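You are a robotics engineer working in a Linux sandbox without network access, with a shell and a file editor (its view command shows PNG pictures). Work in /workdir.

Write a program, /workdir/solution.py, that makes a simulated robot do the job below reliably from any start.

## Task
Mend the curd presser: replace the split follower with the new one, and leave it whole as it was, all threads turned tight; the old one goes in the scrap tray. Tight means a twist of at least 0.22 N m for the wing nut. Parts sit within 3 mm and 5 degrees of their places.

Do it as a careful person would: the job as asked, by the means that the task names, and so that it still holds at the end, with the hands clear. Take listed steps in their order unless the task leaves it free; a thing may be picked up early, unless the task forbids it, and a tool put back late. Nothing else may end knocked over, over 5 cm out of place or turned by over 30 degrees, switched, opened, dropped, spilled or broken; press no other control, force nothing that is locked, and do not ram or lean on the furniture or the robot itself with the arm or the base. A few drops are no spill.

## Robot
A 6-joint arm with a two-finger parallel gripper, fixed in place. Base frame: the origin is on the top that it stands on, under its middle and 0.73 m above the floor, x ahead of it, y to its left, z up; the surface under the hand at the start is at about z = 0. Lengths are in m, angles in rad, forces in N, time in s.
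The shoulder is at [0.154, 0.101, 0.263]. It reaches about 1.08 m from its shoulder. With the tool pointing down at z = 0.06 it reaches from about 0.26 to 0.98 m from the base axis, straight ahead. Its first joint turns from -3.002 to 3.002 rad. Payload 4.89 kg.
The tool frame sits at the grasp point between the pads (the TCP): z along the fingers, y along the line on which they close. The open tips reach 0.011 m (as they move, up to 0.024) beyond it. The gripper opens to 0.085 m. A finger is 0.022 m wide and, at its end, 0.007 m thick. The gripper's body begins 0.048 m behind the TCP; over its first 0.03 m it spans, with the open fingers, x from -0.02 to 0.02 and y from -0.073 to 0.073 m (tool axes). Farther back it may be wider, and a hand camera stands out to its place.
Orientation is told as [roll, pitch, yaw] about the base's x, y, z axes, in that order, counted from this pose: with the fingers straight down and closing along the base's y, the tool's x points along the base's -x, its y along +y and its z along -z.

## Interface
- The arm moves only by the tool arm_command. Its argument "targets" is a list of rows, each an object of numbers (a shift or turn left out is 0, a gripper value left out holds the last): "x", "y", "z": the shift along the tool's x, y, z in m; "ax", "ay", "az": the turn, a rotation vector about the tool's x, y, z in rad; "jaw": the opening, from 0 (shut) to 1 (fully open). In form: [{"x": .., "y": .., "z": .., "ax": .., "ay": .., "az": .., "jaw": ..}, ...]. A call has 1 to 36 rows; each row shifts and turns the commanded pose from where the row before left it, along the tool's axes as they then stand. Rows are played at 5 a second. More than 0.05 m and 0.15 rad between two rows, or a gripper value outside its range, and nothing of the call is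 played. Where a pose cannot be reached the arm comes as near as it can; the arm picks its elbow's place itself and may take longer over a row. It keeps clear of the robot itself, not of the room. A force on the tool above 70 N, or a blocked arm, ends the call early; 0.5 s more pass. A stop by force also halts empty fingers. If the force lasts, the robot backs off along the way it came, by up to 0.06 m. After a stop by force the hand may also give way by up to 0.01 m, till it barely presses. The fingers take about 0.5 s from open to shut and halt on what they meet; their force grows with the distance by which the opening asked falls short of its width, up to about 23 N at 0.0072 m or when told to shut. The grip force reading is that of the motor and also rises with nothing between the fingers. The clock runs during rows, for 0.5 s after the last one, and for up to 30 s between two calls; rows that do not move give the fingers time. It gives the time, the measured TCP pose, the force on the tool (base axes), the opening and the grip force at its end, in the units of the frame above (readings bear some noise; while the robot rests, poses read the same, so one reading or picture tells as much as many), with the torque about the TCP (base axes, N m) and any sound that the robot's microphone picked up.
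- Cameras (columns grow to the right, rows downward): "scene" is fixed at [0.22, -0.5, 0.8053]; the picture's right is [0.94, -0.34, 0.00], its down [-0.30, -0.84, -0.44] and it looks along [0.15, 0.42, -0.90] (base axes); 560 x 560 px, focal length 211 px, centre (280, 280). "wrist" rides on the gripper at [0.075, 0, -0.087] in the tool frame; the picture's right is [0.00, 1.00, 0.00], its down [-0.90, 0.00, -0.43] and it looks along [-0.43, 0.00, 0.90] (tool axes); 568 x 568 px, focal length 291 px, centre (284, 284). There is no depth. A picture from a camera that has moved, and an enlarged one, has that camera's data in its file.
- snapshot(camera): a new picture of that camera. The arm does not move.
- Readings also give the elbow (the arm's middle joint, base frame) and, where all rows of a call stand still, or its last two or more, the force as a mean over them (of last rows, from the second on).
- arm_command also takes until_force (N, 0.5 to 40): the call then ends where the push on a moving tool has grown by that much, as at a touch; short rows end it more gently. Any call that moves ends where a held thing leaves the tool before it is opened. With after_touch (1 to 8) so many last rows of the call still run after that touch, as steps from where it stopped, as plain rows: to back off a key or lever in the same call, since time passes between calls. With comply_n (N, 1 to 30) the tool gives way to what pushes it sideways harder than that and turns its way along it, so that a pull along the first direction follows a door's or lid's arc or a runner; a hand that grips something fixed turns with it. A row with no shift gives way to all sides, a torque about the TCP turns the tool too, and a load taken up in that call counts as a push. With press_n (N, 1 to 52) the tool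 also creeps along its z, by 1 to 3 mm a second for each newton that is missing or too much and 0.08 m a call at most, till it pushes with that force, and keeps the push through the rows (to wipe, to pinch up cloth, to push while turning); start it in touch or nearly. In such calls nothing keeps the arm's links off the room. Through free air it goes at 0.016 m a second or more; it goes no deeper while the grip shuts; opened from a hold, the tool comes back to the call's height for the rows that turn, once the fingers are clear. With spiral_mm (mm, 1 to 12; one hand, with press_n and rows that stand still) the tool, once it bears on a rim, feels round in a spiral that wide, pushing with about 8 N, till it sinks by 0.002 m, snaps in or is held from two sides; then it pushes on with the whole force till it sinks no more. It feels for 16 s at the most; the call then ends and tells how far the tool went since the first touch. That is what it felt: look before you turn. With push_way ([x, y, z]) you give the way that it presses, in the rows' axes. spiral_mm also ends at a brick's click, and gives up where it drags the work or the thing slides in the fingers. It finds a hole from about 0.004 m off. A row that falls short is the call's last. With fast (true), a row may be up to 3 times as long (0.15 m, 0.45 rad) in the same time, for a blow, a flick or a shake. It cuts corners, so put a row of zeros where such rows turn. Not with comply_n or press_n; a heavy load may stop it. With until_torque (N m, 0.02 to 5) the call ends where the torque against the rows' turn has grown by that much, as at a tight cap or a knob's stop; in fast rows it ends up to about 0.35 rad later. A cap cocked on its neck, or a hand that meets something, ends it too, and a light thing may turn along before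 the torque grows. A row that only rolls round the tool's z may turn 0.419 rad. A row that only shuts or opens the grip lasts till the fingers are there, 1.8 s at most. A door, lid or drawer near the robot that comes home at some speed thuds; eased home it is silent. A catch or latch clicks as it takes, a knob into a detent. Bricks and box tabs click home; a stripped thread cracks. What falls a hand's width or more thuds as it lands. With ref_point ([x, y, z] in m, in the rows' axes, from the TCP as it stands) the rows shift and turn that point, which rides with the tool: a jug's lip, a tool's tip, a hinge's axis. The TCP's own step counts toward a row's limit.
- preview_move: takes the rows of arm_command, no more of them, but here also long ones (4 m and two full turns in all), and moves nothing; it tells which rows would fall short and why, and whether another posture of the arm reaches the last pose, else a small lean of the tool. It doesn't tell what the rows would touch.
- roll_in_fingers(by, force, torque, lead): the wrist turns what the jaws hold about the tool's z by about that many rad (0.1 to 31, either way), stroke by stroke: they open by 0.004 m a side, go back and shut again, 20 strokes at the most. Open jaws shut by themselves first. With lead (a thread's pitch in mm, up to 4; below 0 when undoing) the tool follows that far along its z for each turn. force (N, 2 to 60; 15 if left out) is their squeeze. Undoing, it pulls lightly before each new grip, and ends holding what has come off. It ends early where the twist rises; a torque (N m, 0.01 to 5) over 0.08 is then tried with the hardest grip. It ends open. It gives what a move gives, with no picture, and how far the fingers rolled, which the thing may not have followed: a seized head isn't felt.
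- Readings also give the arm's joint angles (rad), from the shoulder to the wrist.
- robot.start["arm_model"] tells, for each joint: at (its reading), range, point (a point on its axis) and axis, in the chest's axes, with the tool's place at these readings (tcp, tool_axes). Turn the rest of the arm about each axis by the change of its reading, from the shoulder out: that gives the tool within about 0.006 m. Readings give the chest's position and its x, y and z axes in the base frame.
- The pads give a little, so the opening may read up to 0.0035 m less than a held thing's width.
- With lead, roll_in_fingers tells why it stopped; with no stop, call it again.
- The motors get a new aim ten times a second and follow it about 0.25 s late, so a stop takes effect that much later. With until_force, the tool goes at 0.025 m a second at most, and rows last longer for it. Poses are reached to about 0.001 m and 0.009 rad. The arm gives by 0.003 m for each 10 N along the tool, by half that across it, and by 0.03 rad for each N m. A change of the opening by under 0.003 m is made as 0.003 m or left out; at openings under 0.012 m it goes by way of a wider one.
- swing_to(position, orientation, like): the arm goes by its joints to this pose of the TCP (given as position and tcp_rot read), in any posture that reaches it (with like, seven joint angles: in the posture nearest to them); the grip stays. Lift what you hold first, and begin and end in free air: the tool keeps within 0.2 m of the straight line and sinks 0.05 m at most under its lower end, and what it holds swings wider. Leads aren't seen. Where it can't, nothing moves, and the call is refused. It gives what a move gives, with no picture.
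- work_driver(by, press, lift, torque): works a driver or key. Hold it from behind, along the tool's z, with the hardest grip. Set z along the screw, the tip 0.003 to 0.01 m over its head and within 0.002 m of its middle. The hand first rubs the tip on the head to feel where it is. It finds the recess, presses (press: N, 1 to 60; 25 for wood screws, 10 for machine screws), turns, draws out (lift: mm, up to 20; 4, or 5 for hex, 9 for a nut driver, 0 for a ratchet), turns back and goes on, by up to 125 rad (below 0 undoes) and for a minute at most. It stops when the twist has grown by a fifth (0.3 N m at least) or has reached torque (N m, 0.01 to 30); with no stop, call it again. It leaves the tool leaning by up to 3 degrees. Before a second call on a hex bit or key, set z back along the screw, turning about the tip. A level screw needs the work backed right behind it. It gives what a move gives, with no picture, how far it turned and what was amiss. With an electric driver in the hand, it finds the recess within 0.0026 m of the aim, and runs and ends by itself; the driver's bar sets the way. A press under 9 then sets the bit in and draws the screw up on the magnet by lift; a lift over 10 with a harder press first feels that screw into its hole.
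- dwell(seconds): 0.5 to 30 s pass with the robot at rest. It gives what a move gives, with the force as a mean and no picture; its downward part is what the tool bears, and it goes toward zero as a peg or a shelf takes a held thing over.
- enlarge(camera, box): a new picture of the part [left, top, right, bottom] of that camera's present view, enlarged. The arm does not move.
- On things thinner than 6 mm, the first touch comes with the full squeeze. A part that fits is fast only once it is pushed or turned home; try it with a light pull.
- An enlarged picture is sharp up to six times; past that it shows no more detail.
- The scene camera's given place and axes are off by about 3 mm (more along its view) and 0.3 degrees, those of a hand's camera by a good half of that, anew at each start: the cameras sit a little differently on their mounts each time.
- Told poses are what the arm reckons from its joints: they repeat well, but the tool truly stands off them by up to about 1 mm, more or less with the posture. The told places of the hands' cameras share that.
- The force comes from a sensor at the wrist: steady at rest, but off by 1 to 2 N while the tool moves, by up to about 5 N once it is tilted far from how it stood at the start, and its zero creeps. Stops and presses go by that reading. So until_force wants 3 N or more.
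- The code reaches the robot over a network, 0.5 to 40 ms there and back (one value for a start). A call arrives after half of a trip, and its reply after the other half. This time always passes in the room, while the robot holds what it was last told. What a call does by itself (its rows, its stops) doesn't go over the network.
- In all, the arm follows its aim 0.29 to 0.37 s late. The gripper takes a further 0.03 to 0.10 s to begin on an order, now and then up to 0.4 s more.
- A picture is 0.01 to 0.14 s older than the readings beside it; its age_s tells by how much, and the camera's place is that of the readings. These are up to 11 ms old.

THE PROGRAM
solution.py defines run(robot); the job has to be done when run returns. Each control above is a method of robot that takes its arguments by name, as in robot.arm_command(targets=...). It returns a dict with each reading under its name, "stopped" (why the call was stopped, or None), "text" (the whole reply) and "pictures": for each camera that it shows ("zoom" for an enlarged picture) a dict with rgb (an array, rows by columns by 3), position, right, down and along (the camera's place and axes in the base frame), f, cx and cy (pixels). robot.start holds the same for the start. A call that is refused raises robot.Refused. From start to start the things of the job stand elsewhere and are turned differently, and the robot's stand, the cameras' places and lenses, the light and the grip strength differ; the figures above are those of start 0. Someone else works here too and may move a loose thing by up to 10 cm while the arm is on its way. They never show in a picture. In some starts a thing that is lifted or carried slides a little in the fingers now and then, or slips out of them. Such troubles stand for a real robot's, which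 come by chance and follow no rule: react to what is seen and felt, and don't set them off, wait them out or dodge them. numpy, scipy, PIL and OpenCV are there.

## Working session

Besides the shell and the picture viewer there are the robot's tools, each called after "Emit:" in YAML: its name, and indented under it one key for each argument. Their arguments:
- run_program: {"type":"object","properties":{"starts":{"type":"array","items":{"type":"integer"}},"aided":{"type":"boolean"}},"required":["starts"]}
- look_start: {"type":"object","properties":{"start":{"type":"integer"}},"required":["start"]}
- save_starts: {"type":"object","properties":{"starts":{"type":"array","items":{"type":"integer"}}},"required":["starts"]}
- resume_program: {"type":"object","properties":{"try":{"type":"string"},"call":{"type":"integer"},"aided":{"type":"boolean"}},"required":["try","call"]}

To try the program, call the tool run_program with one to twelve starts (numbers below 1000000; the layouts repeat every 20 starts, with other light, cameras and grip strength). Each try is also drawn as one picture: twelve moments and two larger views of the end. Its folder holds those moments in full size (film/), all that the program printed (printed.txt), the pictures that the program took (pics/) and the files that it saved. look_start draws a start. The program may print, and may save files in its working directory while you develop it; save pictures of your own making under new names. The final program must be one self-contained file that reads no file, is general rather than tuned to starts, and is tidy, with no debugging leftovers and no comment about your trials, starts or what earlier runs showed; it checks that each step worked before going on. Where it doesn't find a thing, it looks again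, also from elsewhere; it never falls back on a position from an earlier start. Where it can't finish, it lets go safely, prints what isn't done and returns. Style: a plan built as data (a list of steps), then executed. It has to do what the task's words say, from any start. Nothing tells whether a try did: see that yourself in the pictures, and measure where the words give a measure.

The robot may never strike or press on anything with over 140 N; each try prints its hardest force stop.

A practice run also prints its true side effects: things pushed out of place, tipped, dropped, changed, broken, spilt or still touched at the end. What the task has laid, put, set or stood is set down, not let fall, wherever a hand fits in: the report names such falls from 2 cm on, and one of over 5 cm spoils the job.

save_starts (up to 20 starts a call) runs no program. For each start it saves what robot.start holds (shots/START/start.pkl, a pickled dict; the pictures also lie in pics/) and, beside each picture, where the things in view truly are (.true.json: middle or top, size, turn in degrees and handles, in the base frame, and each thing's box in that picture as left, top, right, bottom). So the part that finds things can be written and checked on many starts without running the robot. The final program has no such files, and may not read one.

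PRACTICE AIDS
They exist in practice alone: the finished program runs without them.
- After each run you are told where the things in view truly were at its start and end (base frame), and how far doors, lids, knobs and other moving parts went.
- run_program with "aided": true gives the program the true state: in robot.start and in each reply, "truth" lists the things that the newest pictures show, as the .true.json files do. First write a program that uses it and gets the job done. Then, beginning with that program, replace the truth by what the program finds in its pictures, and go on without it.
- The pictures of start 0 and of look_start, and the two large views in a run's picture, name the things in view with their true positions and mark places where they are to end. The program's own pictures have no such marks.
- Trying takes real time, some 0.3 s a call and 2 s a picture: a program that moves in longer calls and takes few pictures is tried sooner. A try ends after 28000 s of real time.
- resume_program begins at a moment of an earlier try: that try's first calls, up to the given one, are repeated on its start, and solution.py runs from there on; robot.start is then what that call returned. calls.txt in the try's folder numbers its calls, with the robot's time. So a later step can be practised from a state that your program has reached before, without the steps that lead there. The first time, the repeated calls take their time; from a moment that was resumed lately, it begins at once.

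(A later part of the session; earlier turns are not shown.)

```bash
cd /workdir/dev && wc -l p*.py && cat build.sh && cat p4_job.py | sed -n 1,420p
```

```text
  457 p1_vision.py
  193 p2_seek.py
  197 p3_arm.py
  863 p4_job.py
   85 p9_dev.py
 1795 total
#!/bin/bash
# build.sh [extra parts...]
cd /workdir/dev; cat p1_vision.py p2_seek.py p3_arm.py p4_job.py "$@" > ../solution.py; python3 -c "import ast;ast.parse(open('/workdir/solution.py').read())"; python3 -m pyflakes ../solution.py 2>/dev/null; wc -l ../solution.py


# ---------------------------------------------------------------------------------- the job

SNUG = 0.12              # N m: a nut that takes this much has stopped running freely
TIGHT = 0.50             # N m: well over the 0.22 asked for
FIRM = 0.75              # N m: no nut is forced beyond this
BEHIND = 0.26            # farther behind the presser than this, the hand feels its way
BACK = shift(z=0.045)    # from a grip to where the open fingers are clear of the part


class Part:
    """A loose part: how it is gripped, where it belongs in the presser and where it is."""

    def __init__(self, kind, grip, pinches, width, jaw, home=None, mouth=None):
        self.kind, self.shape = kind, kind.shape
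        self.grip = grip         # the TCP's height over its foot when it is held
        self.look = self.shape.corners()[:, 2].max() + 0.030     # and for a close look
        self.pinches = pinches   # the points on it at which leaning fingers can take it
        self.width = width
        self.jaw = jaw           # the opening that clears it
        self.home = home         # in the presser's frame
        self.mouth = mouth       # the height at which its foot meets what it goes on or in
        self.pose = None
        self.hold = None         # in the hand's frame
        self.angle = 0.0         # a nut's heading, followed through all its turns
        self.seat_angle = 0.0    # and the one at which it is back on its seat

    def corners(self):
        return apply(self.pose, self.shape.corners())

    def middle(self):
        return self.corners().mean(axis=0)

    def foot(self):
        return self.shape.foot(self.pose)

    def on_edge(self):
        return self.kind is BAR_KIND and tilt(self.pose) > PI / 4

    def count(self, about=0.0):
        """Brings a nut's angle up to date with its pose, after a turn of about this much."""
        self.angle += about + wrap(heading(self.pose) - self.angle - about, PI)


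def turn_to_seat(z):
    """The turn that takes a nut from this height down to its seat."""
    return 2 * PI * (NUT_SEAT - z) / PITCH


def wing_nut(x):
    return Part(NUT_KIND, 0.026, [0.013 * UP], 0.018, 0.6, shift(x, 0, NUT_SEAT), STUD_TOP)


def cross_bar():
    pinches = [(x, 0, 0.010) for x in np.linspace(-0.09, 0.09, 7)]
    return Part(BAR_KIND, 0.025, pinches, 0.036, 0.75, shift(z=BAR_FOOT), STUD_TOP)


def follower():
    return Part(FOLLOWER_KIND, 0.056, [0.045 * UP], 0.036, 0.75, shift(z=CURD_TOP), MOULD_TOP)


def within(shape, pose, points):
    """Which of the points lie over or under a box-like shape."""
    return (np.abs(apply(inverse(pose), points)) < shape.corners().max(axis=0))[:, :2].all(axis=1)


def righting(hold):
    """The hand's lean about its y at which a part with this hold is most upright."""
    return float(np.clip(-math.atan2(hold[0, 2], hold[2, 2]), *LEANS))


class Job:
    """The steps of the plan, and what they share."""

    def __init__(self, robot):
        self.robot = robot
        self.arm = Arm(robot)
        self.presser = None
        self.front = 1           # the presser's side, along its y, with the most bare bench
        self.load = None
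        self.bumps = []          # points at which the fingertips have met something unforeseen
        self.tray = Part(TRAY_KIND, 0, [], 0, 1.0)
        self.parts = {"near nut": wing_nut(-STUD_X), "far nut": wing_nut(STUD_X),
                      "cross bar": cross_bar(), "split follower": follower(),
                      "new follower": follower()}

    # Looking

    def outlook(self, hand):
        """A view that tells what the camera would show with the hand at this pose."""
        return View(self.robot.start["pictures"]["wrist"], hand @ self.arm.mount,
                    gripper(self.arm.gap).at(hand))

    def look(self, at=None, behind=Shape()):
        """A picture of the hand's camera, enlarged round the points `at` if they are given."""
        self.arm.pause()
        whole = self.outlook(self.arm.hand)
        return View(self.picture(whole, at), whole.camera, whole.screen + behind)

    def picture(self, whole, at):
        size = min(whole.rgb.shape[:2])
        if at is not None:
            pixels = whole.project(at)
            side = max(size / 5, 1.5 * np.ptp(pixels, axis=0).max())
            if side < 0.8 * size:
                middle = (pixels.min(axis=0) + pixels.max(axis=0)) / 2
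                left, top = (int(n) for n in np.clip(middle - side / 2, 0, size - side - 1))
                box = [left, top, left + int(side), top + int(side)]
                return self.robot.enlarge(camera="wrist", box=box)["pictures"]["zoom"]
        return self.robot.snapshot(camera="wrist")["pictures"]["wrist"]

    def scene(self):
        return View(self.robot.snapshot(camera="scene")["pictures"]["scene"])

    def drawn_in(self, hand):
        """A pose of the hand, shifted away from where a wall may be."""
        if self.presser is None:
            way = np.append(hand[:2, 3] - self.arm.base, 0)
            usual = self.arm.radius(shift(*self.robot.start["position"]))
            return shift(*way * min(0, usual / self.arm.radius(hand) - 1)) @ hand
        forward = self.front * self.presser[:3, 1]
        return shift(*forward * max(0, forward @ (self.presser - hand)[:3, 3] - BEHIND)) @ hand

    def station(self, x, y, z):
        return self.arm.easy(self.drawn_in(shift(x, y, z))[:3, 3])

    def lookouts(self, centre, height, spacing):
        """Pictures from over a place, then from all round it, as far as the arm gets."""
        arm = self.arm
        stations = [(0, 0, height, 0)] + [(0, 0, LOOKOUT, yaw) for yaw in (PI / 2, -PI / 2)]
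        stations += [(x, y, LOOKOUT, 0) for x, y, _ in circle(spacing, 0, 6)]
        for x, y, z, yaw in stations:
            hand = self.station(centre[0] + x, centre[1] + y, z) @ turn(z=yaw)
            if 0.3 < arm.radius(hand) < 0.9 and self.visit(hand):
                yield self.look()

    def visit(self, hand):
        """Takes the hand to a pose high up, if there is a clear way; tells if it did."""
        with contextlib.suppress(Trouble):
            self.arm.rise(hand[2, 3])
            if self.arm.route(hand):
                self.arm.travel(hand)
                return True
        return False

    def seated(self, part):
        """Whether a part stands on its studs or in the mould."""
        return (upright(part.pose) and part.pose[2, 3] > 0.05
                and apart(part.pose, self.presser @ part.home) < 6 * MM)

    def others(self, part):
        return [other for other in self.parts.values() if other is not part and other.pose is not None]

    def obstacles(self, part, floor):
        """Points on all that is known to stand over the height `floor`, but for one part."""
        things = [(BOARD + STUDS + MOULD, self.presser)] + [
            (other.shape, other.pose) for other in self.others(part) + [self.tray]]
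        top = lattice((0, 0), 0.115, 0.01).reshape(-1, 3) + BOARD_TOP * UP
        points = np.concatenate([apply(pose, shape.edges[:, 0]) for shape, pose in things]
                                + [apply(self.presser, top[within(BOARD, np.eye(4), top)])]
                                + self.bumps)
        return points[points[:, 2] > floor + 3 * MM]

    def screen(self, part):
        """The solids on the presser that may stand between the camera and a part."""
        shapes = [other.shape.at(other.pose) for other in self.others(part)
                  if self.seated(other) and not self.seated(part)]
        return sum(shapes, (STUDS + MOULD_WALL).at(self.presser))

    def search(self, view, part, centre, radius, dismissed=()):
        """A part's support and pose near a point on the bench, in the tray or on the presser."""
        places = part.kind.places(centre, radius)
        if part is not self.tray:
            if self.tray.pose is not None:
                places[within(TRAY, self.tray.pose, places), 2] = TRAY_FLOOR
            on_board = within(BOARD, self.presser, places)
            places[on_board, 2] = NUT_SEAT if centre[2] > BAR_FOOT else BOARD_TOP
            places = places if part.kind is NUT_KIND else places[~on_board]
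        taken = [other.pose for other in self.others(part) if other.kind.colour is part.kind.colour]
        return sight(view, part.kind, places, taken + list(dismissed))

    def leads(self, view, part, centre, dismissed):
        """Supports and poses for a part: on its seat, in the whole view, on the presser enlarged."""
        if part.home is not None:
            seat = self.seat(part)
            taken = any(self.seated(other) and other.kind is part.kind and apart(other.pose, seat) < 0.02
                        for other in self.others(part))
            if not taken and apart(seat, shift(*centre)) < 0.12 and view.shows(seat[None, :3, 3])[0]:
                yield SURE, seat
        for radius in (0.03, 0.16, 0.45):
            yield self.search(view, part, centre, radius, dismissed)
        if part.kind is NUT_KIND:
            tiles = [(0.06 * i, 0.05 * j, BOARD_TOP) for i, j in QUADRANTS]
            for tile in apply(self.presser, tiles + [(-0.06, 0, NUT_SEAT), (0.06, 0, NUT_SEAT)]):
                if view.shows(tile[None])[0]:
                    close = self.look(tile + circle(0.065, 0, 8), self.screen(part))
                    yield self.search(close, part, tile, 0.07, dismissed)

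    def find(self, part):
        """Looks for a part round where it was last seen; gives the picture that shows it."""
        last = self.presser if part.pose is None else part.pose
        centre = last[:3, 3] * [1, 1, 0]
        for view in self.lookouts(centre, TRAVEL, 0.25):
            dismissed = []
            for grade, pose in self.leads(view, part, centre, dismissed):
                if grade > LIKELY:
                    part.pose = pose
                    if part is self.tray or self.view_at(part, pose) and (
                            np.linalg.norm((part.pose - last)[:3, 3]) < 0.01 or self.confirm(part)):
                        return view
                    dismissed.append(pose)
        raise Trouble("it is nowhere to be seen")

    def confirm(self, part):
        """Whether a part shows at the same place from another side, as a likeness does not."""
        arm = self.arm
        here, middle = arm.aim, part.middle()
        hands = [self.station(x, y, LOOKOUT) @ turn(z=k * PI / 4) for k in range(-3, 4)
                 for x, y, _ in np.linspace(middle, self.presser[:3, 3], 4)[:3]]
        hands.sort(key=lambda hand: 2 * apart(hand, part.pose) - apart(hand @ arm.mount,
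                                                                      here @ arm.mount))
        if not any(self.outlook(hand).shows(middle[None], 60)[0] and self.visit(hand)
                   for hand in hands):
            return True
        if self.view_at(part, part.pose) and np.linalg.norm(part.middle() - middle) < 0.015:
            return True
        self.visit(here)
        return False

    def view_at(self, part, guess, spread=None):
        """Takes an enlarged picture of a part; tells whether it is near the guessed pose.

        With a `spread` the part can only be as far from the guess as that allows.
        """
        kind = part.kind
        view = self.look(apply(guess, part.shape.corners()), self.screen(part))
        turns = range(20) if kind is NUT_KIND and upright(guess) else [0]
        guesses = [guess @ turn(z=wrap(k * PI / 20, PI)) for k in turns]
        found = best_fit(view, part.shape, guesses, spread or kind.spread(3 * MM, 0.2),
                         0.65 * kind.reaches)
        if found[0] < SURE and spread is None:
            found = max(or_propped(found, view, kind, [guess]),
                        self.search(view, part, guess[:3, 3], 3 * kind.margin), key=first)
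        if found[0] > BELIEVED:
            part.pose = found[1]
        return found[0] > BELIEVED

    def over(self, part, pose, height):
        """The level hand this high over a part's pose, ready to grip it."""
        yaw = heading(pose if part.kind.period else self.presser)
        return self.arm.easy(pose[:3, 3] + height * UP, yaw, PI)

    # Finding the work

    def survey(self):
        """Finds the presser, the tray and the new follower, and calibrates the hand's camera."""
        self.arm.jaws(1.0)
        views = self.measure_presser()
        ground = Ground(views[0], self.presser, 0.35)
        self.front = 1 if ground.cells[ground.bare][:, 1].mean() > 0 else -1
        for name, part in self.parts.items():
            if name != "new follower":
                part.pose = self.presser @ part.home
        for part in (self.tray, self.parts["new follower"]):
            for view in views:
                grade, pose = self.search(view, part, self.presser[:3, 3], 0.5)
                if grade > BELIEVED:
                    part.pose = pose
                    break
            else:
                self.find(part)

    def presser_leads(self):
        """Poses at which the presser may be, from ever more pictures."""
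        pictures = self.robot.start["pictures"]
        places = PRESSER_KIND.places(self.arm.base, 0.95)
        for view in (View(pictures["scene"]), View(pictures["wrist"])):
            yield from seek(view, PRESSER_KIND, places, count=1)
        for view in self.lookouts(self.robot.start["position"], LOOKOUT, 0.35):
            for each in (view, self.scene()):
                yield from seek(each, PRESSER_KIND, places, count=1)

    def measure_presser(self):
        arm = self.arm
        for lead in self.presser_leads():
            if not 0.3 < arm.radius(lead) < 0.9:
                continue
            arm.rise(LOOKOUT)
            arm.travel(arm.easy(lead[:3, 3] + LOOKOUT * UP, heading(lead), PI))
            views = [self.look()]
            grade, pose = sight(views[0], PRESSER_KIND, PRESSER_KIND.places(lead[:2, 3], 0.12))
            if grade < LIKELY - 0.1:
                continue
            hand = arm.easy(pose[:3, 3] + TRAVEL * UP)
            for yaw in (-0.75 * PI, -0.25 * PI, 0.25 * PI, 0.75 * PI):
                arm.travel(hand @ turn(z=yaw))
                views.append(self.look())
            grade, pose, correction = calibrate(views[1:], pose)
            if grade > LIKELY:
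                for view in views:
                    view.camera = view.told @ correction
                arm.mount = arm.mount @ correction
                self.presser = arm.easy(pose[:3, 3], heading(pose), PI)
                return views
        raise Trouble("the presser is nowhere to be seen")

    def free_places(self, part):
        """Places on the bare bench beside the presser where a part can be laid, the best first."""
        arm = self.arm
        half = part.shape.corners()[:, 0].max() - 0.02
        line = np.linspace([-half, 0, 0], [half, 0, 0], 9)
        for along, side in ((0.1, self.front), (-0.1, self.front), (0.0, -self.front)):
            arm.travel(self.presser @ shift(along, 0.08 * side, LOOKOUT + 0.06))
            held = part.shape.at(arm.hand @ part.hold) if arm.loaded else Shape()
            ground = Ground(self.look(behind=held), self.presser, 0.55)
            for other in self.others(part):
                ground.mark(other.pose, 0.025, False)
            spots = ground.cells[::2, ::2].reshape(-1, 3)
            spots = spots[(side * spots[:, 1] > 0.16) & (np.abs(spots).max(axis=1) < 0.42)]
            room = ground.room(spots[:, None] + line).min(axis=1)
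            cost = np.linalg.norm(spots * [0.7, 1, 0], axis=1) - 6 * np.minimum(room, 0.075)
            spots = spots[[index for index in np.argsort(cost) if room[index] > 0.04]]
            while len(spots):
                yield self.over(part, self.presser @ shift(*spots[0]), 0.0)
                spots = spots[np.linalg.norm(spots - spots[0], axis=1) > 0.035]

    def free_place(self, part, hands, yaws=(0,)):
        """A free place, turned so that there is room for these hands, given in its frame.

        If it can be, it is so far within reach that the part may still be pushed about.
        """
        arm = self.arm
        obstacles = self.obstacles(part, 0.0)

        def serves(hand):
            return (arm.suits(hand) and self.has_room(hand, part.jaw, obstacles)
                    and arm.route(hand, hand @ BACK, aloft(hand @ BACK)))

        for spare, places in zip((0.1, 0.05, 0.01), itertools.tee(self.free_places(part), 3)):
            for place in places:
                grips = [place @ shift(*way) for way in circle(spare, part.grip, 8)]
                if all(arm.route(grip) for grip in sorted(grips, key=arm.bearing)):
                    for yaw in yaws:
                        if all(serves(place @ turn(z=yaw) @ hand) for hand in hands):
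                            return place @ turn(z=yaw)
        raise Trouble("there is no free place on the bench")

    # Taking and putting

    def approach(self, part):
        """Finds a part again and brings the open hand as close over it as it can get."""
        arm = self.arm
        arm.jaws(part.jaw)
        for _ in range(6):
            view = None if self.seated(part) else self.find(part)
            if self.seated(part):
                arm.travel(self.over(part, part.pose, part.look))
            else:
                hand = self.roomy_grip(part, view)
                while not self.can_descend(part, hand):
                    if hand[2, 3] > TRAVEL:
                        return
                    hand = shift(z=0.03) @ hand
                self.descend(hand)
            if self.view_at(part, part.pose):
                return
            part.pose = at_height(part.pose, 0.0)
        raise Trouble("it does not show where it should be")

    def descend(self, hand):
        """Goes over a pose and down to it, backing off from anything that is in the way."""
        arm = self.arm
        arm.travel(self.drawn_in(aloft(hand)))
        for goal in (aloft(hand), hand):
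            start = arm.aim
            if not np.allclose(start, goal, atol=1e-5) and arm.feel(goal, 8, 5 * MM):
                way = (start - goal)[:3, 3]
                arm.move(shift(*0.02 * way / np.linalg.norm(way)) @ arm.aim)
                return False
        return True

    def has_room(self, hand, opening, obstacles):
        """Whether the hand with this opening can come straight down to this pose."""
        return all(self.arm.clears(at_height(hand, z), opening, obstacles)
                   for z in np.arange(hand[2, 3], TRAVEL, 0.02))

    def can_descend(self, part, hand, *further):
        """Whether the open hand can come down to this pose at a loose part."""
        obstacles = self.obstacles(part, part.foot())
        return self.has_room(hand, part.jaw, obstacles) and bool(self.arm.route(hand, *further))

    def roomy_grip(self, part, view):
        """The hand over a loose part, turned to where camera and knuckles have room."""
        arm = self.arm
        ground = Ground(view, level(part.pose[:3, 3] * [1, 1, 0], 0), 0.25)
        for point in np.linspace(-1, 1, 11) * max(0, part.shape.corners()[:, 0].max() - 0.05):
            ground.mark(part.pose @ shift(point), 0.075, True)
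        over = (*part.middle()[:2], part.corners()[:, 2].max() + 0.030)
        period = part.kind.period if upright(part.pose) else 0
        hand = arm.easy(over, heading(part.pose), period)
        hands = [hand @ turn(z=yaw) for yaw in np.arange(0, 2 * PI, period or PI / 8)]
        down = shift(z=part.grip - part.look)

        def demerit(choice):
            bulk = apply(turn(z=heading(choice)), [(-0.08, 0, 0), (0, 0.05, 0), (0, -0.05, 0)])
            return 0.005 * abs(arm.twist(choice)) - min(ground.room(bulk).min(), 0.05)

        hands = sorted((each for each in hands if abs(arm.twist(each)) < TWIST_LIMIT), key=demerit)
        return next((each for each in hands if self.can_descend(part, down @ each)), hands[0])

    def holds(self, part):
        return abs(self.arm.gap - part.width) < 4 * MM

    def straddle(self, hand):
        """Brings the open fingers round a part; notes where they are if they do not get there."""
        arm = self.arm
        if not arm.feel(hand, 6, 3 * MM):
            arm.settle(hand)
```

```bash
cd /workdir/dev && sed -n 420,870p p4_job.py
```

```text
            arm.settle(hand)
        elif np.linalg.norm((arm.hand - hand)[:3, 3]) > 4 * MM:
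            tips = [(i * 0.008, j * (arm.gap / 2 + 0.004), -tip_reach(arm.gap)) for i, j in QUADRANTS]
            self.bumps.append(apply(arm.hand, tips))
            return False
        return True

    def grasp(self, part):
        """Closes the fingers on a part, wherever and however it lies by now."""
        arm = self.arm
        for attempt in range(10):
            self.approach(part)
            askew = wrap(heading(part.pose) - heading(arm.aim), PI) if part.kind.period else 0
            hand = level(apply(part.pose, part.grip * UP), heading(arm.aim) + askew)
            if not (self.seated(part) or upright(part.pose) and self.can_descend(part, hand)):
                if not self.free(part, attempt) and attempt > 1:
                    break
                continue
            above = shift(z=part.look - part.grip) @ hand
            if self.seated(part) or not arm.feel(above, 8, 5 * MM):
                arm.settle(above)
                if self.straddle(hand):
                    arm.jaws(0.0)
                    if self.holds(part):
                        return self.bear(part, shift(z=-part.grip))
                    arm.jaws(part.jaw)
            arm.rise(max(above[2, 3], arm.aim[2, 3] + 0.01))
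        raise Trouble("the fingers do not get hold of it")

    def bear(self, part, hold):
        part.hold, self.bumps = hold, []
        self.load, self.arm.loaded = part, True

    def free(self, part, attempt):
        """Gets a toppled or hemmed-in part nearer to standing on the free bench.

        Tells whether there was room to try it.
        """
        self.arm.travel(self.presser @ shift(z=LOOKOUT))
        drag_first = part.on_edge() != (attempt % 4 == 3)
        remedies = (self.drag, self.rescue) if drag_first else (self.rescue, self.drag)
        return any(remedy(part) for remedy in remedies)

    def drag(self, part):
        """Draws a part into the open with the shut fingertips, or tips a bar on edge over."""
        arm = self.arm
        middle, obstacles = part.middle(), self.obstacles(part, part.foot())
        ways = apply(turn(z=heading(part.pose) + PI / 2),
                     circle(0.045, 0, 2 if part.kind is BAR_KIND else 12))
        ways = sorted(ways, key=lambda way: -cdist([middle + way, middle + way / 2], obstacles)
                      .min(axis=1).sum())
        top = np.append(middle[:2], part.corners()[:, 2].max() + tip_reach(0) + 5 * MM)
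        for way, yaw in itertools.product(ways[:3], np.arange(0, 2 * PI, PI / 2)):
            hand = level(top - 0.6 * way * part.on_edge(), math.atan2(-way[1], -way[0]) + yaw)
            low = shift(z=-0.012) @ hand
            path = (hand, low, shift(*way) @ low)
            if (arm.suits(hand) and all(self.has_room(pose, 0.0, obstacles) for pose in path[::2])
                    and arm.route(*path)):
                arm.jaws(0.0)
                if self.descend(hand):
                    arm.feel(low, 3, MM)
                    arm.feel(shift(*way - MM * UP) @ arm.aim, 10, 3 * MM)
                arm.rise(TRAVEL)
                return True
        return False

    def leaning_grips(self, part):
        """Hands that can take a toppled or hemmed-in part, those that right it best first."""
        corners, floor = part.corners(), part.foot()
        long = part.kind is BAR_KIND
        square = heading(part.pose if long or upright(part.pose) else part.pose @ turn(y=-PI / 2))
        choices = []
        for pinch, yaw, lean, aside in itertools.product(
                apply(part.pose, part.pinches), np.arange(0, 2 * PI, PI if long else PI / 8),
                np.linspace(LEANS[0], -LEANS[0], 7), np.linspace(-0.01, 0.01, 5)):
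            corner = np.clip(FINGER_HALF * lean / -LEANS[0] + aside, -FINGER_HALF, FINGER_HALF)
            low = floor + 1.2 * MM + FINGER_HALF * abs(math.sin(lean)) - corner * math.sin(lean)
            tips = level((*pinch[:2], max(low, pinch[2] - 0.015)), square + yaw) @ turn(y=lean)
            width = min(np.ptp(corners @ tips[:3, 1]), 0.042)
            hand = tips @ shift(-corner, 0, tip_reach(width))
            hold = inverse(hand) @ part.pose
            demerit = (tilt(turn(y=righting(hold)) @ hold) + 0.5 * abs(wrap(yaw, PI / 2))
                       + 20 * abs(aside) + 0.1 * abs(lean) + 0.02 * abs(self.arm.twist(hand))
                       + 3 * np.linalg.norm(pinch - part.middle()))
            choices.append((demerit, hand))
        return [hand for _, hand in sorted(choices, key=first)]

    def rescue(self, part):
        """Takes a part with a leaning hand to the free bench.

        If the grip cannot right it, it is laid down so that the best grip has room next time.
        """
        arm = self.arm
        obstacles = np.concatenate([self.obstacles(part, part.foot()),
                                    apply(part.pose, part.shape.edges[:, 0])])
        grips = self.leaning_grips(part)
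        hand = next((grip for grip in grips if arm.suits(grip)
                     and arm.clears(grip, part.jaw, obstacles)
                     and self.can_descend(part, grip @ BACK, grip)), None)
        if hand is None:
            return False
        part.hold = inverse(hand) @ part.pose
        lean = righting(part.hold)
        if tilt(turn(y=lean) @ part.hold) < 0.5:
            hands = [self.stance(part, lean)]
        else:
            lie = inverse(level((*part.middle()[:2], part.foot()), heading(hand)))
            hands = [lie @ hand, lie @ grips[0]]
        yaws = (0, PI) if part.kind is BAR_KIND else (PI / 2, -PI / 2, 0, PI)
        aside = self.free_place(part, hands, yaws) @ hands[0]
        if self.descend(hand @ BACK):
            arm.settle(hand @ BACK)
            if self.straddle(hand):
                arm.jaws(0.0)
                if arm.gap > 0.012:
                    self.bear(part, part.hold)
                    arm.move(arm.aim @ BACK)
                    self.set_down(aside)
                else:
                    arm.jaws(part.jaw)
            arm.move(arm.aim @ BACK)
        arm.rise(TRAVEL)
        return True

    def stance(self, part, lean):
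        """The hand with this lean, in the frame of the place on which the held part rests."""
        corners = apply(turn(y=lean) @ part.hold, part.shape.corners())
        return shift(*-corners.mean(axis=0)[:2], max(-corners[:, 2].min(), 0.02)) @ turn(y=lean)

    def set_down(self, hand):
        """Lowers the held part at this pose of the hand till it touches, and lets go of it."""
        self.arm.travel(shift(z=0.025) @ hand)
        if not self.arm.feel(at_height(hand, 0.01), 4, 1.5 * MM):
            raise Trouble("the bench is not felt under it")
        self.release()

    def take(self, part):
        """Lifts a part straight up, clear of what it sat on or in."""
        arm = self.arm
        for _ in range(3):
            self.grasp(part)
            start = arm.aim
            clear = part.mouth + 6 * MM if self.seated(part) else part.pose[2, 3] + 0.01
            if not arm.feel(at_height(start, clear + part.grip), 9, 3 * MM):
                return
            arm.move(start)
            self.release()
            if part.kind is NUT_KIND and self.seated(part):
                self.spin(part, -PI)
                self.spin(part, 3 * PI)
            arm.rise(part.pose[2, 3] + part.look)
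        raise Trouble("it does not come free")

    def release(self):
        part, self.load = self.load, None
        part.pose = self.arm.hand @ part.hold
        self.arm.jaws(part.jaw)

    def check_hold(self, part):
        """Measures how a part sits in the fingers; tells whether it could be made out."""
        arm = self.arm
        view = self.look(apply(arm.hand @ part.hold, part.shape.corners()))
        slides = [(0, 0, 0, 0, 0, 0)] + [
            sign * np.array(six) for six in ((5 * MM, 0, 0, 0, 0, 0), (0, 0, 0, 0, 0.15, 0))
            for sign in (1, -1)]
        guesses = [arm.hand @ nudge(six) @ part.hold for six in slides]
        spin = {NUT_KIND: 0.2, BAR_KIND: 0.02, FOLLOWER_KIND: 0}[part.kind]
        grade, pose = best_fit(view, part.shape, guesses, (3 * MM, MM, 3 * MM, 0.01, 0.06, spin),
                               0.65 * part.kind.reaches, arm.hand)
        if grade > LIKELY:
            part.hold = inverse(arm.hand) @ pose
        return grade > LIKELY

    def lower(self, part, target, mouth, entry=np.eye(4)):
        """Lowers the held part to a pose; tells whether it came to rest there.

        From the height `mouth` down it may meet something; `entry` shifts it at that height.
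        """
        arm = self.arm
        target = self.over(part, target, 0)
        arm.travel(at_height(target, mouth + 0.015) @ inverse(part.hold))
        self.check_hold(part)
        arm.settle(entry @ at_height(target, mouth + 0.005) @ inverse(part.hold),
                   0.5 * MM if mouth == STUD_TOP else MM)
        met = arm.feel(shift(z=-0.008) @ target @ inverse(part.hold), 4, 1.5 * MM)
        return met and (arm.hand @ part.hold)[2, 3] < target[2, 3] + 4 * MM

    def carry(self, part, target, mouth, entries=(np.eye(4),) * 3):
        """Takes a part to the pose that `target()` gives and sets it down there."""
        arm = self.arm
        for _ in range(8):
            try:
                self.take(part)
                for entry in entries:
                    pose = target()
                    if self.lower(part, pose, mouth, entry):
                        break
                    arm.rise(mouth + part.grip + 0.01)
                else:
                    raise Trouble("it does not go into its place")
                self.release()
            except Slipped:
                print("  it slipped from the fingers")
                part.pose = at_height(flat(arm.hand), 0.0)
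                self.load = None
                arm.rise(TRAVEL)
                continue
            arm.move(at_height(arm.aim, pose[2, 3] + part.look))
            if self.view_at(part, pose) and upright(part.pose) and apart(part.pose, pose) < 6 * MM:
                return
        raise Trouble("it does not stay where it is put")

    def lay_aside(self, part):
        place = self.free_place(part, [shift(z=part.grip)])
        self.carry(part, lambda: place, 0.005)

    def scrap(self, part):
        self.find(self.tray)
        self.carry(part, self.tray_floor, TRAY.corners()[:, 2].max())

    def tray_floor(self):
        """The middle of the tray, seen again past the follower in the fingers."""
        arm = self.arm
        for side in (0.07, -0.07):
            arm.travel(self.over(self.load, self.tray.pose, TRAVEL) @ shift(0.06, side))
            view = self.look(behind=FOLLOWER.at(arm.hand @ self.load.hold))
            grade, pose = self.search(view, self.tray, self.tray.pose[:3, 3], 0.2)
            if grade > LIKELY:
                self.tray.pose = pose
                break
        else:
            self.find(self.tray)
        return at_height(self.tray.pose, TRAY_FLOOR)

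    def seat(self, part):
        """Where a part comes to rest in the presser; a nut does so on its stud's tip."""
        return self.presser @ shift(z=THREAD if part.kind is NUT_KIND else 0) @ part.home

    def install(self, part):
        middle = np.eye(4)
        if part.kind is FOLLOWER_KIND:
            middle = shift(*(self.mould() - self.presser)[:3, 3])
        entries = [middle, middle] + [shift(*way) @ middle for way in circle(1.2 * MM, 0, 6)]
        self.carry(part, lambda: self.seat(part), part.mouth, entries)

    def mould(self):
        """Where the empty mould stands; it has a little play on the board."""
        self.arm.travel(self.presser @ shift(z=TRAVEL))
        view = self.look(apply(self.presser, MOULD.corners()), STUDS.at(self.presser))
        grade, pose = best_fit(view, MOULD, [self.presser], (2 * MM, 2 * MM, 0, 0, 0, 0),
                               (3 * MM, 2 * MM, MM))
        if grade < LIKELY:
            raise Trouble("the mould is not in its place")
        return pose

    # Turning the nuts

    def view_nut(self, nut, rise=3 * MM, across=0.5 * MM):
        """Measures the height and the wings' heading of a nut on its stud."""
        if not self.view_at(nut, nut.pose, (across, across, rise, 0, 0, 0.2)):
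            raise Trouble("the nut does not show on its stud")
        nut.count()

    def reach_nut(self, nut, **spreads):
        """Brings the open fingers down round a nut on its stud."""
        arm = self.arm
        arm.jaws(nut.jaw)
        arm.travel(self.over(nut, nut.pose, nut.look))
        self.view_nut(nut, **spreads)
        hand = self.over(nut, nut.pose, nut.grip)
        arm.settle(shift(z=nut.look - nut.grip) @ hand)
        if arm.feel(hand, 6, 4 * MM):
            raise Trouble("something is in the fingers' way")
        arm.settle(hand)

    def roll(self, angle, **options):
        count = math.ceil(abs(angle) / 0.4)
        return self.arm.play([{"az": -angle / count}] * count, **options) if count else True

    def wind_back(self, nut, way):
        """Lines the open fingers up with the wings; gives the turn that is then free."""
        arm = self.arm
        twist = way * arm.twist(level(nut.pose[:3, 3], heading(nut.pose)))
        twist = PI / 2 + 0.6 - (PI / 2 + 0.6 - twist) % PI
        self.roll(arm.twist(arm.aim) - way * twist)
        return twist + PI / 2

    def end_stroke(self, nut, foot, start):
        """Lets go of a nut that has followed the wrist since its twist was `start`."""
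        arm = self.arm
        nut.pose = level((*nut.pose[:2, 3], foot), heading(arm.hand))
        nut.count(start - arm.twist(arm.hand))
        arm.jaws(nut.jaw)

    def spin(self, nut, angle):
        """Turns a nut by strokes, undoing it if the angle is positive; tells if it ran freely."""
        arm = self.arm
        way = math.copysign(1, angle)
        misses = 0
        while way * angle > 0.01:
            stroke = way * min(self.wind_back(nut, way), abs(angle))
            foot = min(nut.pose[2, 3] + stroke * PITCH / (2 * PI), NUT_SEAT + THREAD)
            hand = level((*nut.pose[:2, 3], foot + nut.grip), heading(arm.aim))
            if apart(arm.hand, hand) > 0.8 * MM:
                arm.settle(at_height(hand, arm.aim[2, 3]))
            arm.play([{"jaw": 0.0}, as_row(inverse(arm.aim) @ hand)])
            start = arm.twist(arm.hand)
            free = self.holds(nut) and self.roll(stroke, **({} if way > 0 else {"until_torque": SNUG}))
            if self.holds(nut):
                self.end_stroke(nut, foot, start)
                if not free:
                    return False
                angle -= stroke
            elif misses < 4:
                misses += 1
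                self.reach_nut(nut)
            else:
                raise Trouble("the fingers do not keep hold of the nut")
        return True

    def unscrew(self, nut):
        """Undoes a nut until it rests loose on its stud's tip."""
        self.reach_nut(nut, rise=0, across=2 * MM)
        nut.home = inverse(self.presser) @ level(nut.pose[:3, 3], heading(self.presser))
        self.spin(nut, PI / 2)
        self.view_nut(nut)
        for _ in range(3):
            self.spin(nut, turn_to_seat(nut.pose[2, 3] - THREAD) + PI)
            self.view_nut(nut)
            if nut.pose[2, 3] > NUT_SEAT + THREAD - 1.5 * MM:
                return self.arm.rise(nut.pose[2, 3] + nut.look)
        raise Trouble("the nut does not rise on its thread")

    def run_down(self, nut):
        """Screws a nut down from its stud's tip, counting the turns so that the bar ends level."""
        self.reach_nut(nut)
        nut.seat_angle = nut.angle + turn_to_seat(NUT_SEAT + THREAD)
        for _ in range(6):
            free = self.spin(nut, nut.seat_angle - nut.angle - PI / 6)
            self.view_nut(nut)
            seen = nut.angle + turn_to_seat(nut.pose[2, 3])
            if abs(seen - nut.seat_angle) > 2.5 * PI:
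                nut.seat_angle = seen
            if nut.angle < nut.seat_angle + (0 if free else 2 * PI):
                return self.arm.rise(nut.pose[2, 3] + nut.look)
            if not free:
                self.spin(nut, PI)
                self.view_nut(nut)
        raise Trouble("the nut does not run down its thread")

    def tighten(self, nut):
        """Twists a nut on until it is both tight and down on its seat."""
        self.reach_nut(nut)
        goal = TIGHT
        for _ in range(10):
            torque = self.wring(nut, goal)
            self.view_nut(nut)
            if torque >= FIRM or torque >= TIGHT and nut.angle < nut.seat_angle + 0.1:
                print(f"  it holds {torque:.2f} N m")
                return self.arm.rise(nut.pose[2, 3] + nut.look)
            goal = max(goal, min(torque + 0.08, FIRM))
        raise Trouble("the nut does not come tight")

    def wring(self, nut, goal):
        """Twists a nut by one slow stroke at the most; gives the torque that it then holds."""
        arm = self.arm
        self.wind_back(nut, -1)
        arm.settle(level(nut.pose[:3, 3] + nut.grip * UP, heading(arm.aim)))
        zero, start, torque = arm.torque, arm.twist(arm.hand), 0.0
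        arm.jaws(0.0)
        while torque < goal and arm.twist(arm.aim) < TWIST_LIMIT - 0.15:
            if not arm.play([{"az": 0.025}] * (2 if torque > goal - 0.15 else 5)):
                raise Trouble("the hand is stopped as it turns")
            if arm.torque - zero >= goal:
                arm.pause()
            torque = arm.torque - zero
        self.end_stroke(nut, nut.pose[2, 3], start)
        return torque if torque >= goal else 0.0

    # Finishing

    def inspect(self):
        """Checks that every part of the presser is back in its place."""
        for name in ("cross bar", "near nut", "far nut"):
            part = self.parts[name]
            self.arm.travel(self.over(part, part.pose, part.look))
            if part.kind is NUT_KIND:
                self.view_nut(part)
            elif not self.view_at(part, part.pose, part.kind.spread(2 * MM, 0.05)):
                raise Trouble(f"the {name} does not show in its place")
            if np.linalg.norm((part.pose - self.presser @ part.home)[:3, 3]) > 3 * MM:
                raise Trouble(f"the {name} is out of its place")

    def withdraw(self):
        self.arm.rise(LOOKOUT)

    def give_up(self):
        """Sets down what the fingers hold, opens them and lifts the hand clear."""
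        arm = self.arm

        def put_aside():
            hand = self.stance(self.load, 0.0)
            self.set_down(self.free_place(self.load, [hand]) @ hand)

        steps = [lambda: arm.loaded and put_aside(),
                 lambda: arm.loaded and arm.feel(at_height(arm.aim, 0.01), 4, 2 * MM),
                 lambda: arm.jaws(0.75), lambda: arm.rise(LOOKOUT)]
        for step in steps:
            with contextlib.suppress(Trouble, Slipped, self.robot.Refused):
                step()


PLAN = [
    ("find the presser, the tray and the new follower", Job.survey),
    ("unscrew the near nut", Job.unscrew, "near nut"),
    ("lay the near nut aside", Job.lay_aside, "near nut"),
    ("unscrew the far nut", Job.unscrew, "far nut"),
    ("lay the far nut aside", Job.lay_aside, "far nut"),
    ("lay the cross bar aside", Job.lay_aside, "cross bar"),
    ("put the split follower in the scrap tray", Job.scrap, "split follower"),
    ("put the new follower in the mould", Job.install, "new follower"),
    ("put the cross bar on the studs", Job.install, "cross bar"),
    ("put the far nut on its stud", Job.install, "far nut"),
    ("screw the far nut down", Job.run_down, "far nut"),
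    ("put the near nut on its stud", Job.install, "near nut"),
    ("screw the near nut down", Job.run_down, "near nut"),
    ("tighten the near nut", Job.tighten, "near nut"),
    ("tighten the far nut", Job.tighten, "far nut"),
    ("check the presser", Job.inspect),
    ("lift the hand clear", Job.withdraw),
]


def run(robot):
    job = Job(robot)
    for number, (words, step, *names) in enumerate(PLAN):
        try:
            step(job, *(job.parts[name] for name in names))
        except (Trouble, robot.Refused) as trouble:
            job.give_up()
            print(f"Could not {words}: {trouble}.")
            print("Not done: " + "; ".join(entry[0] for entry in PLAN[number:]) + ".")
            return
        print(f"Done: {words}.")
```

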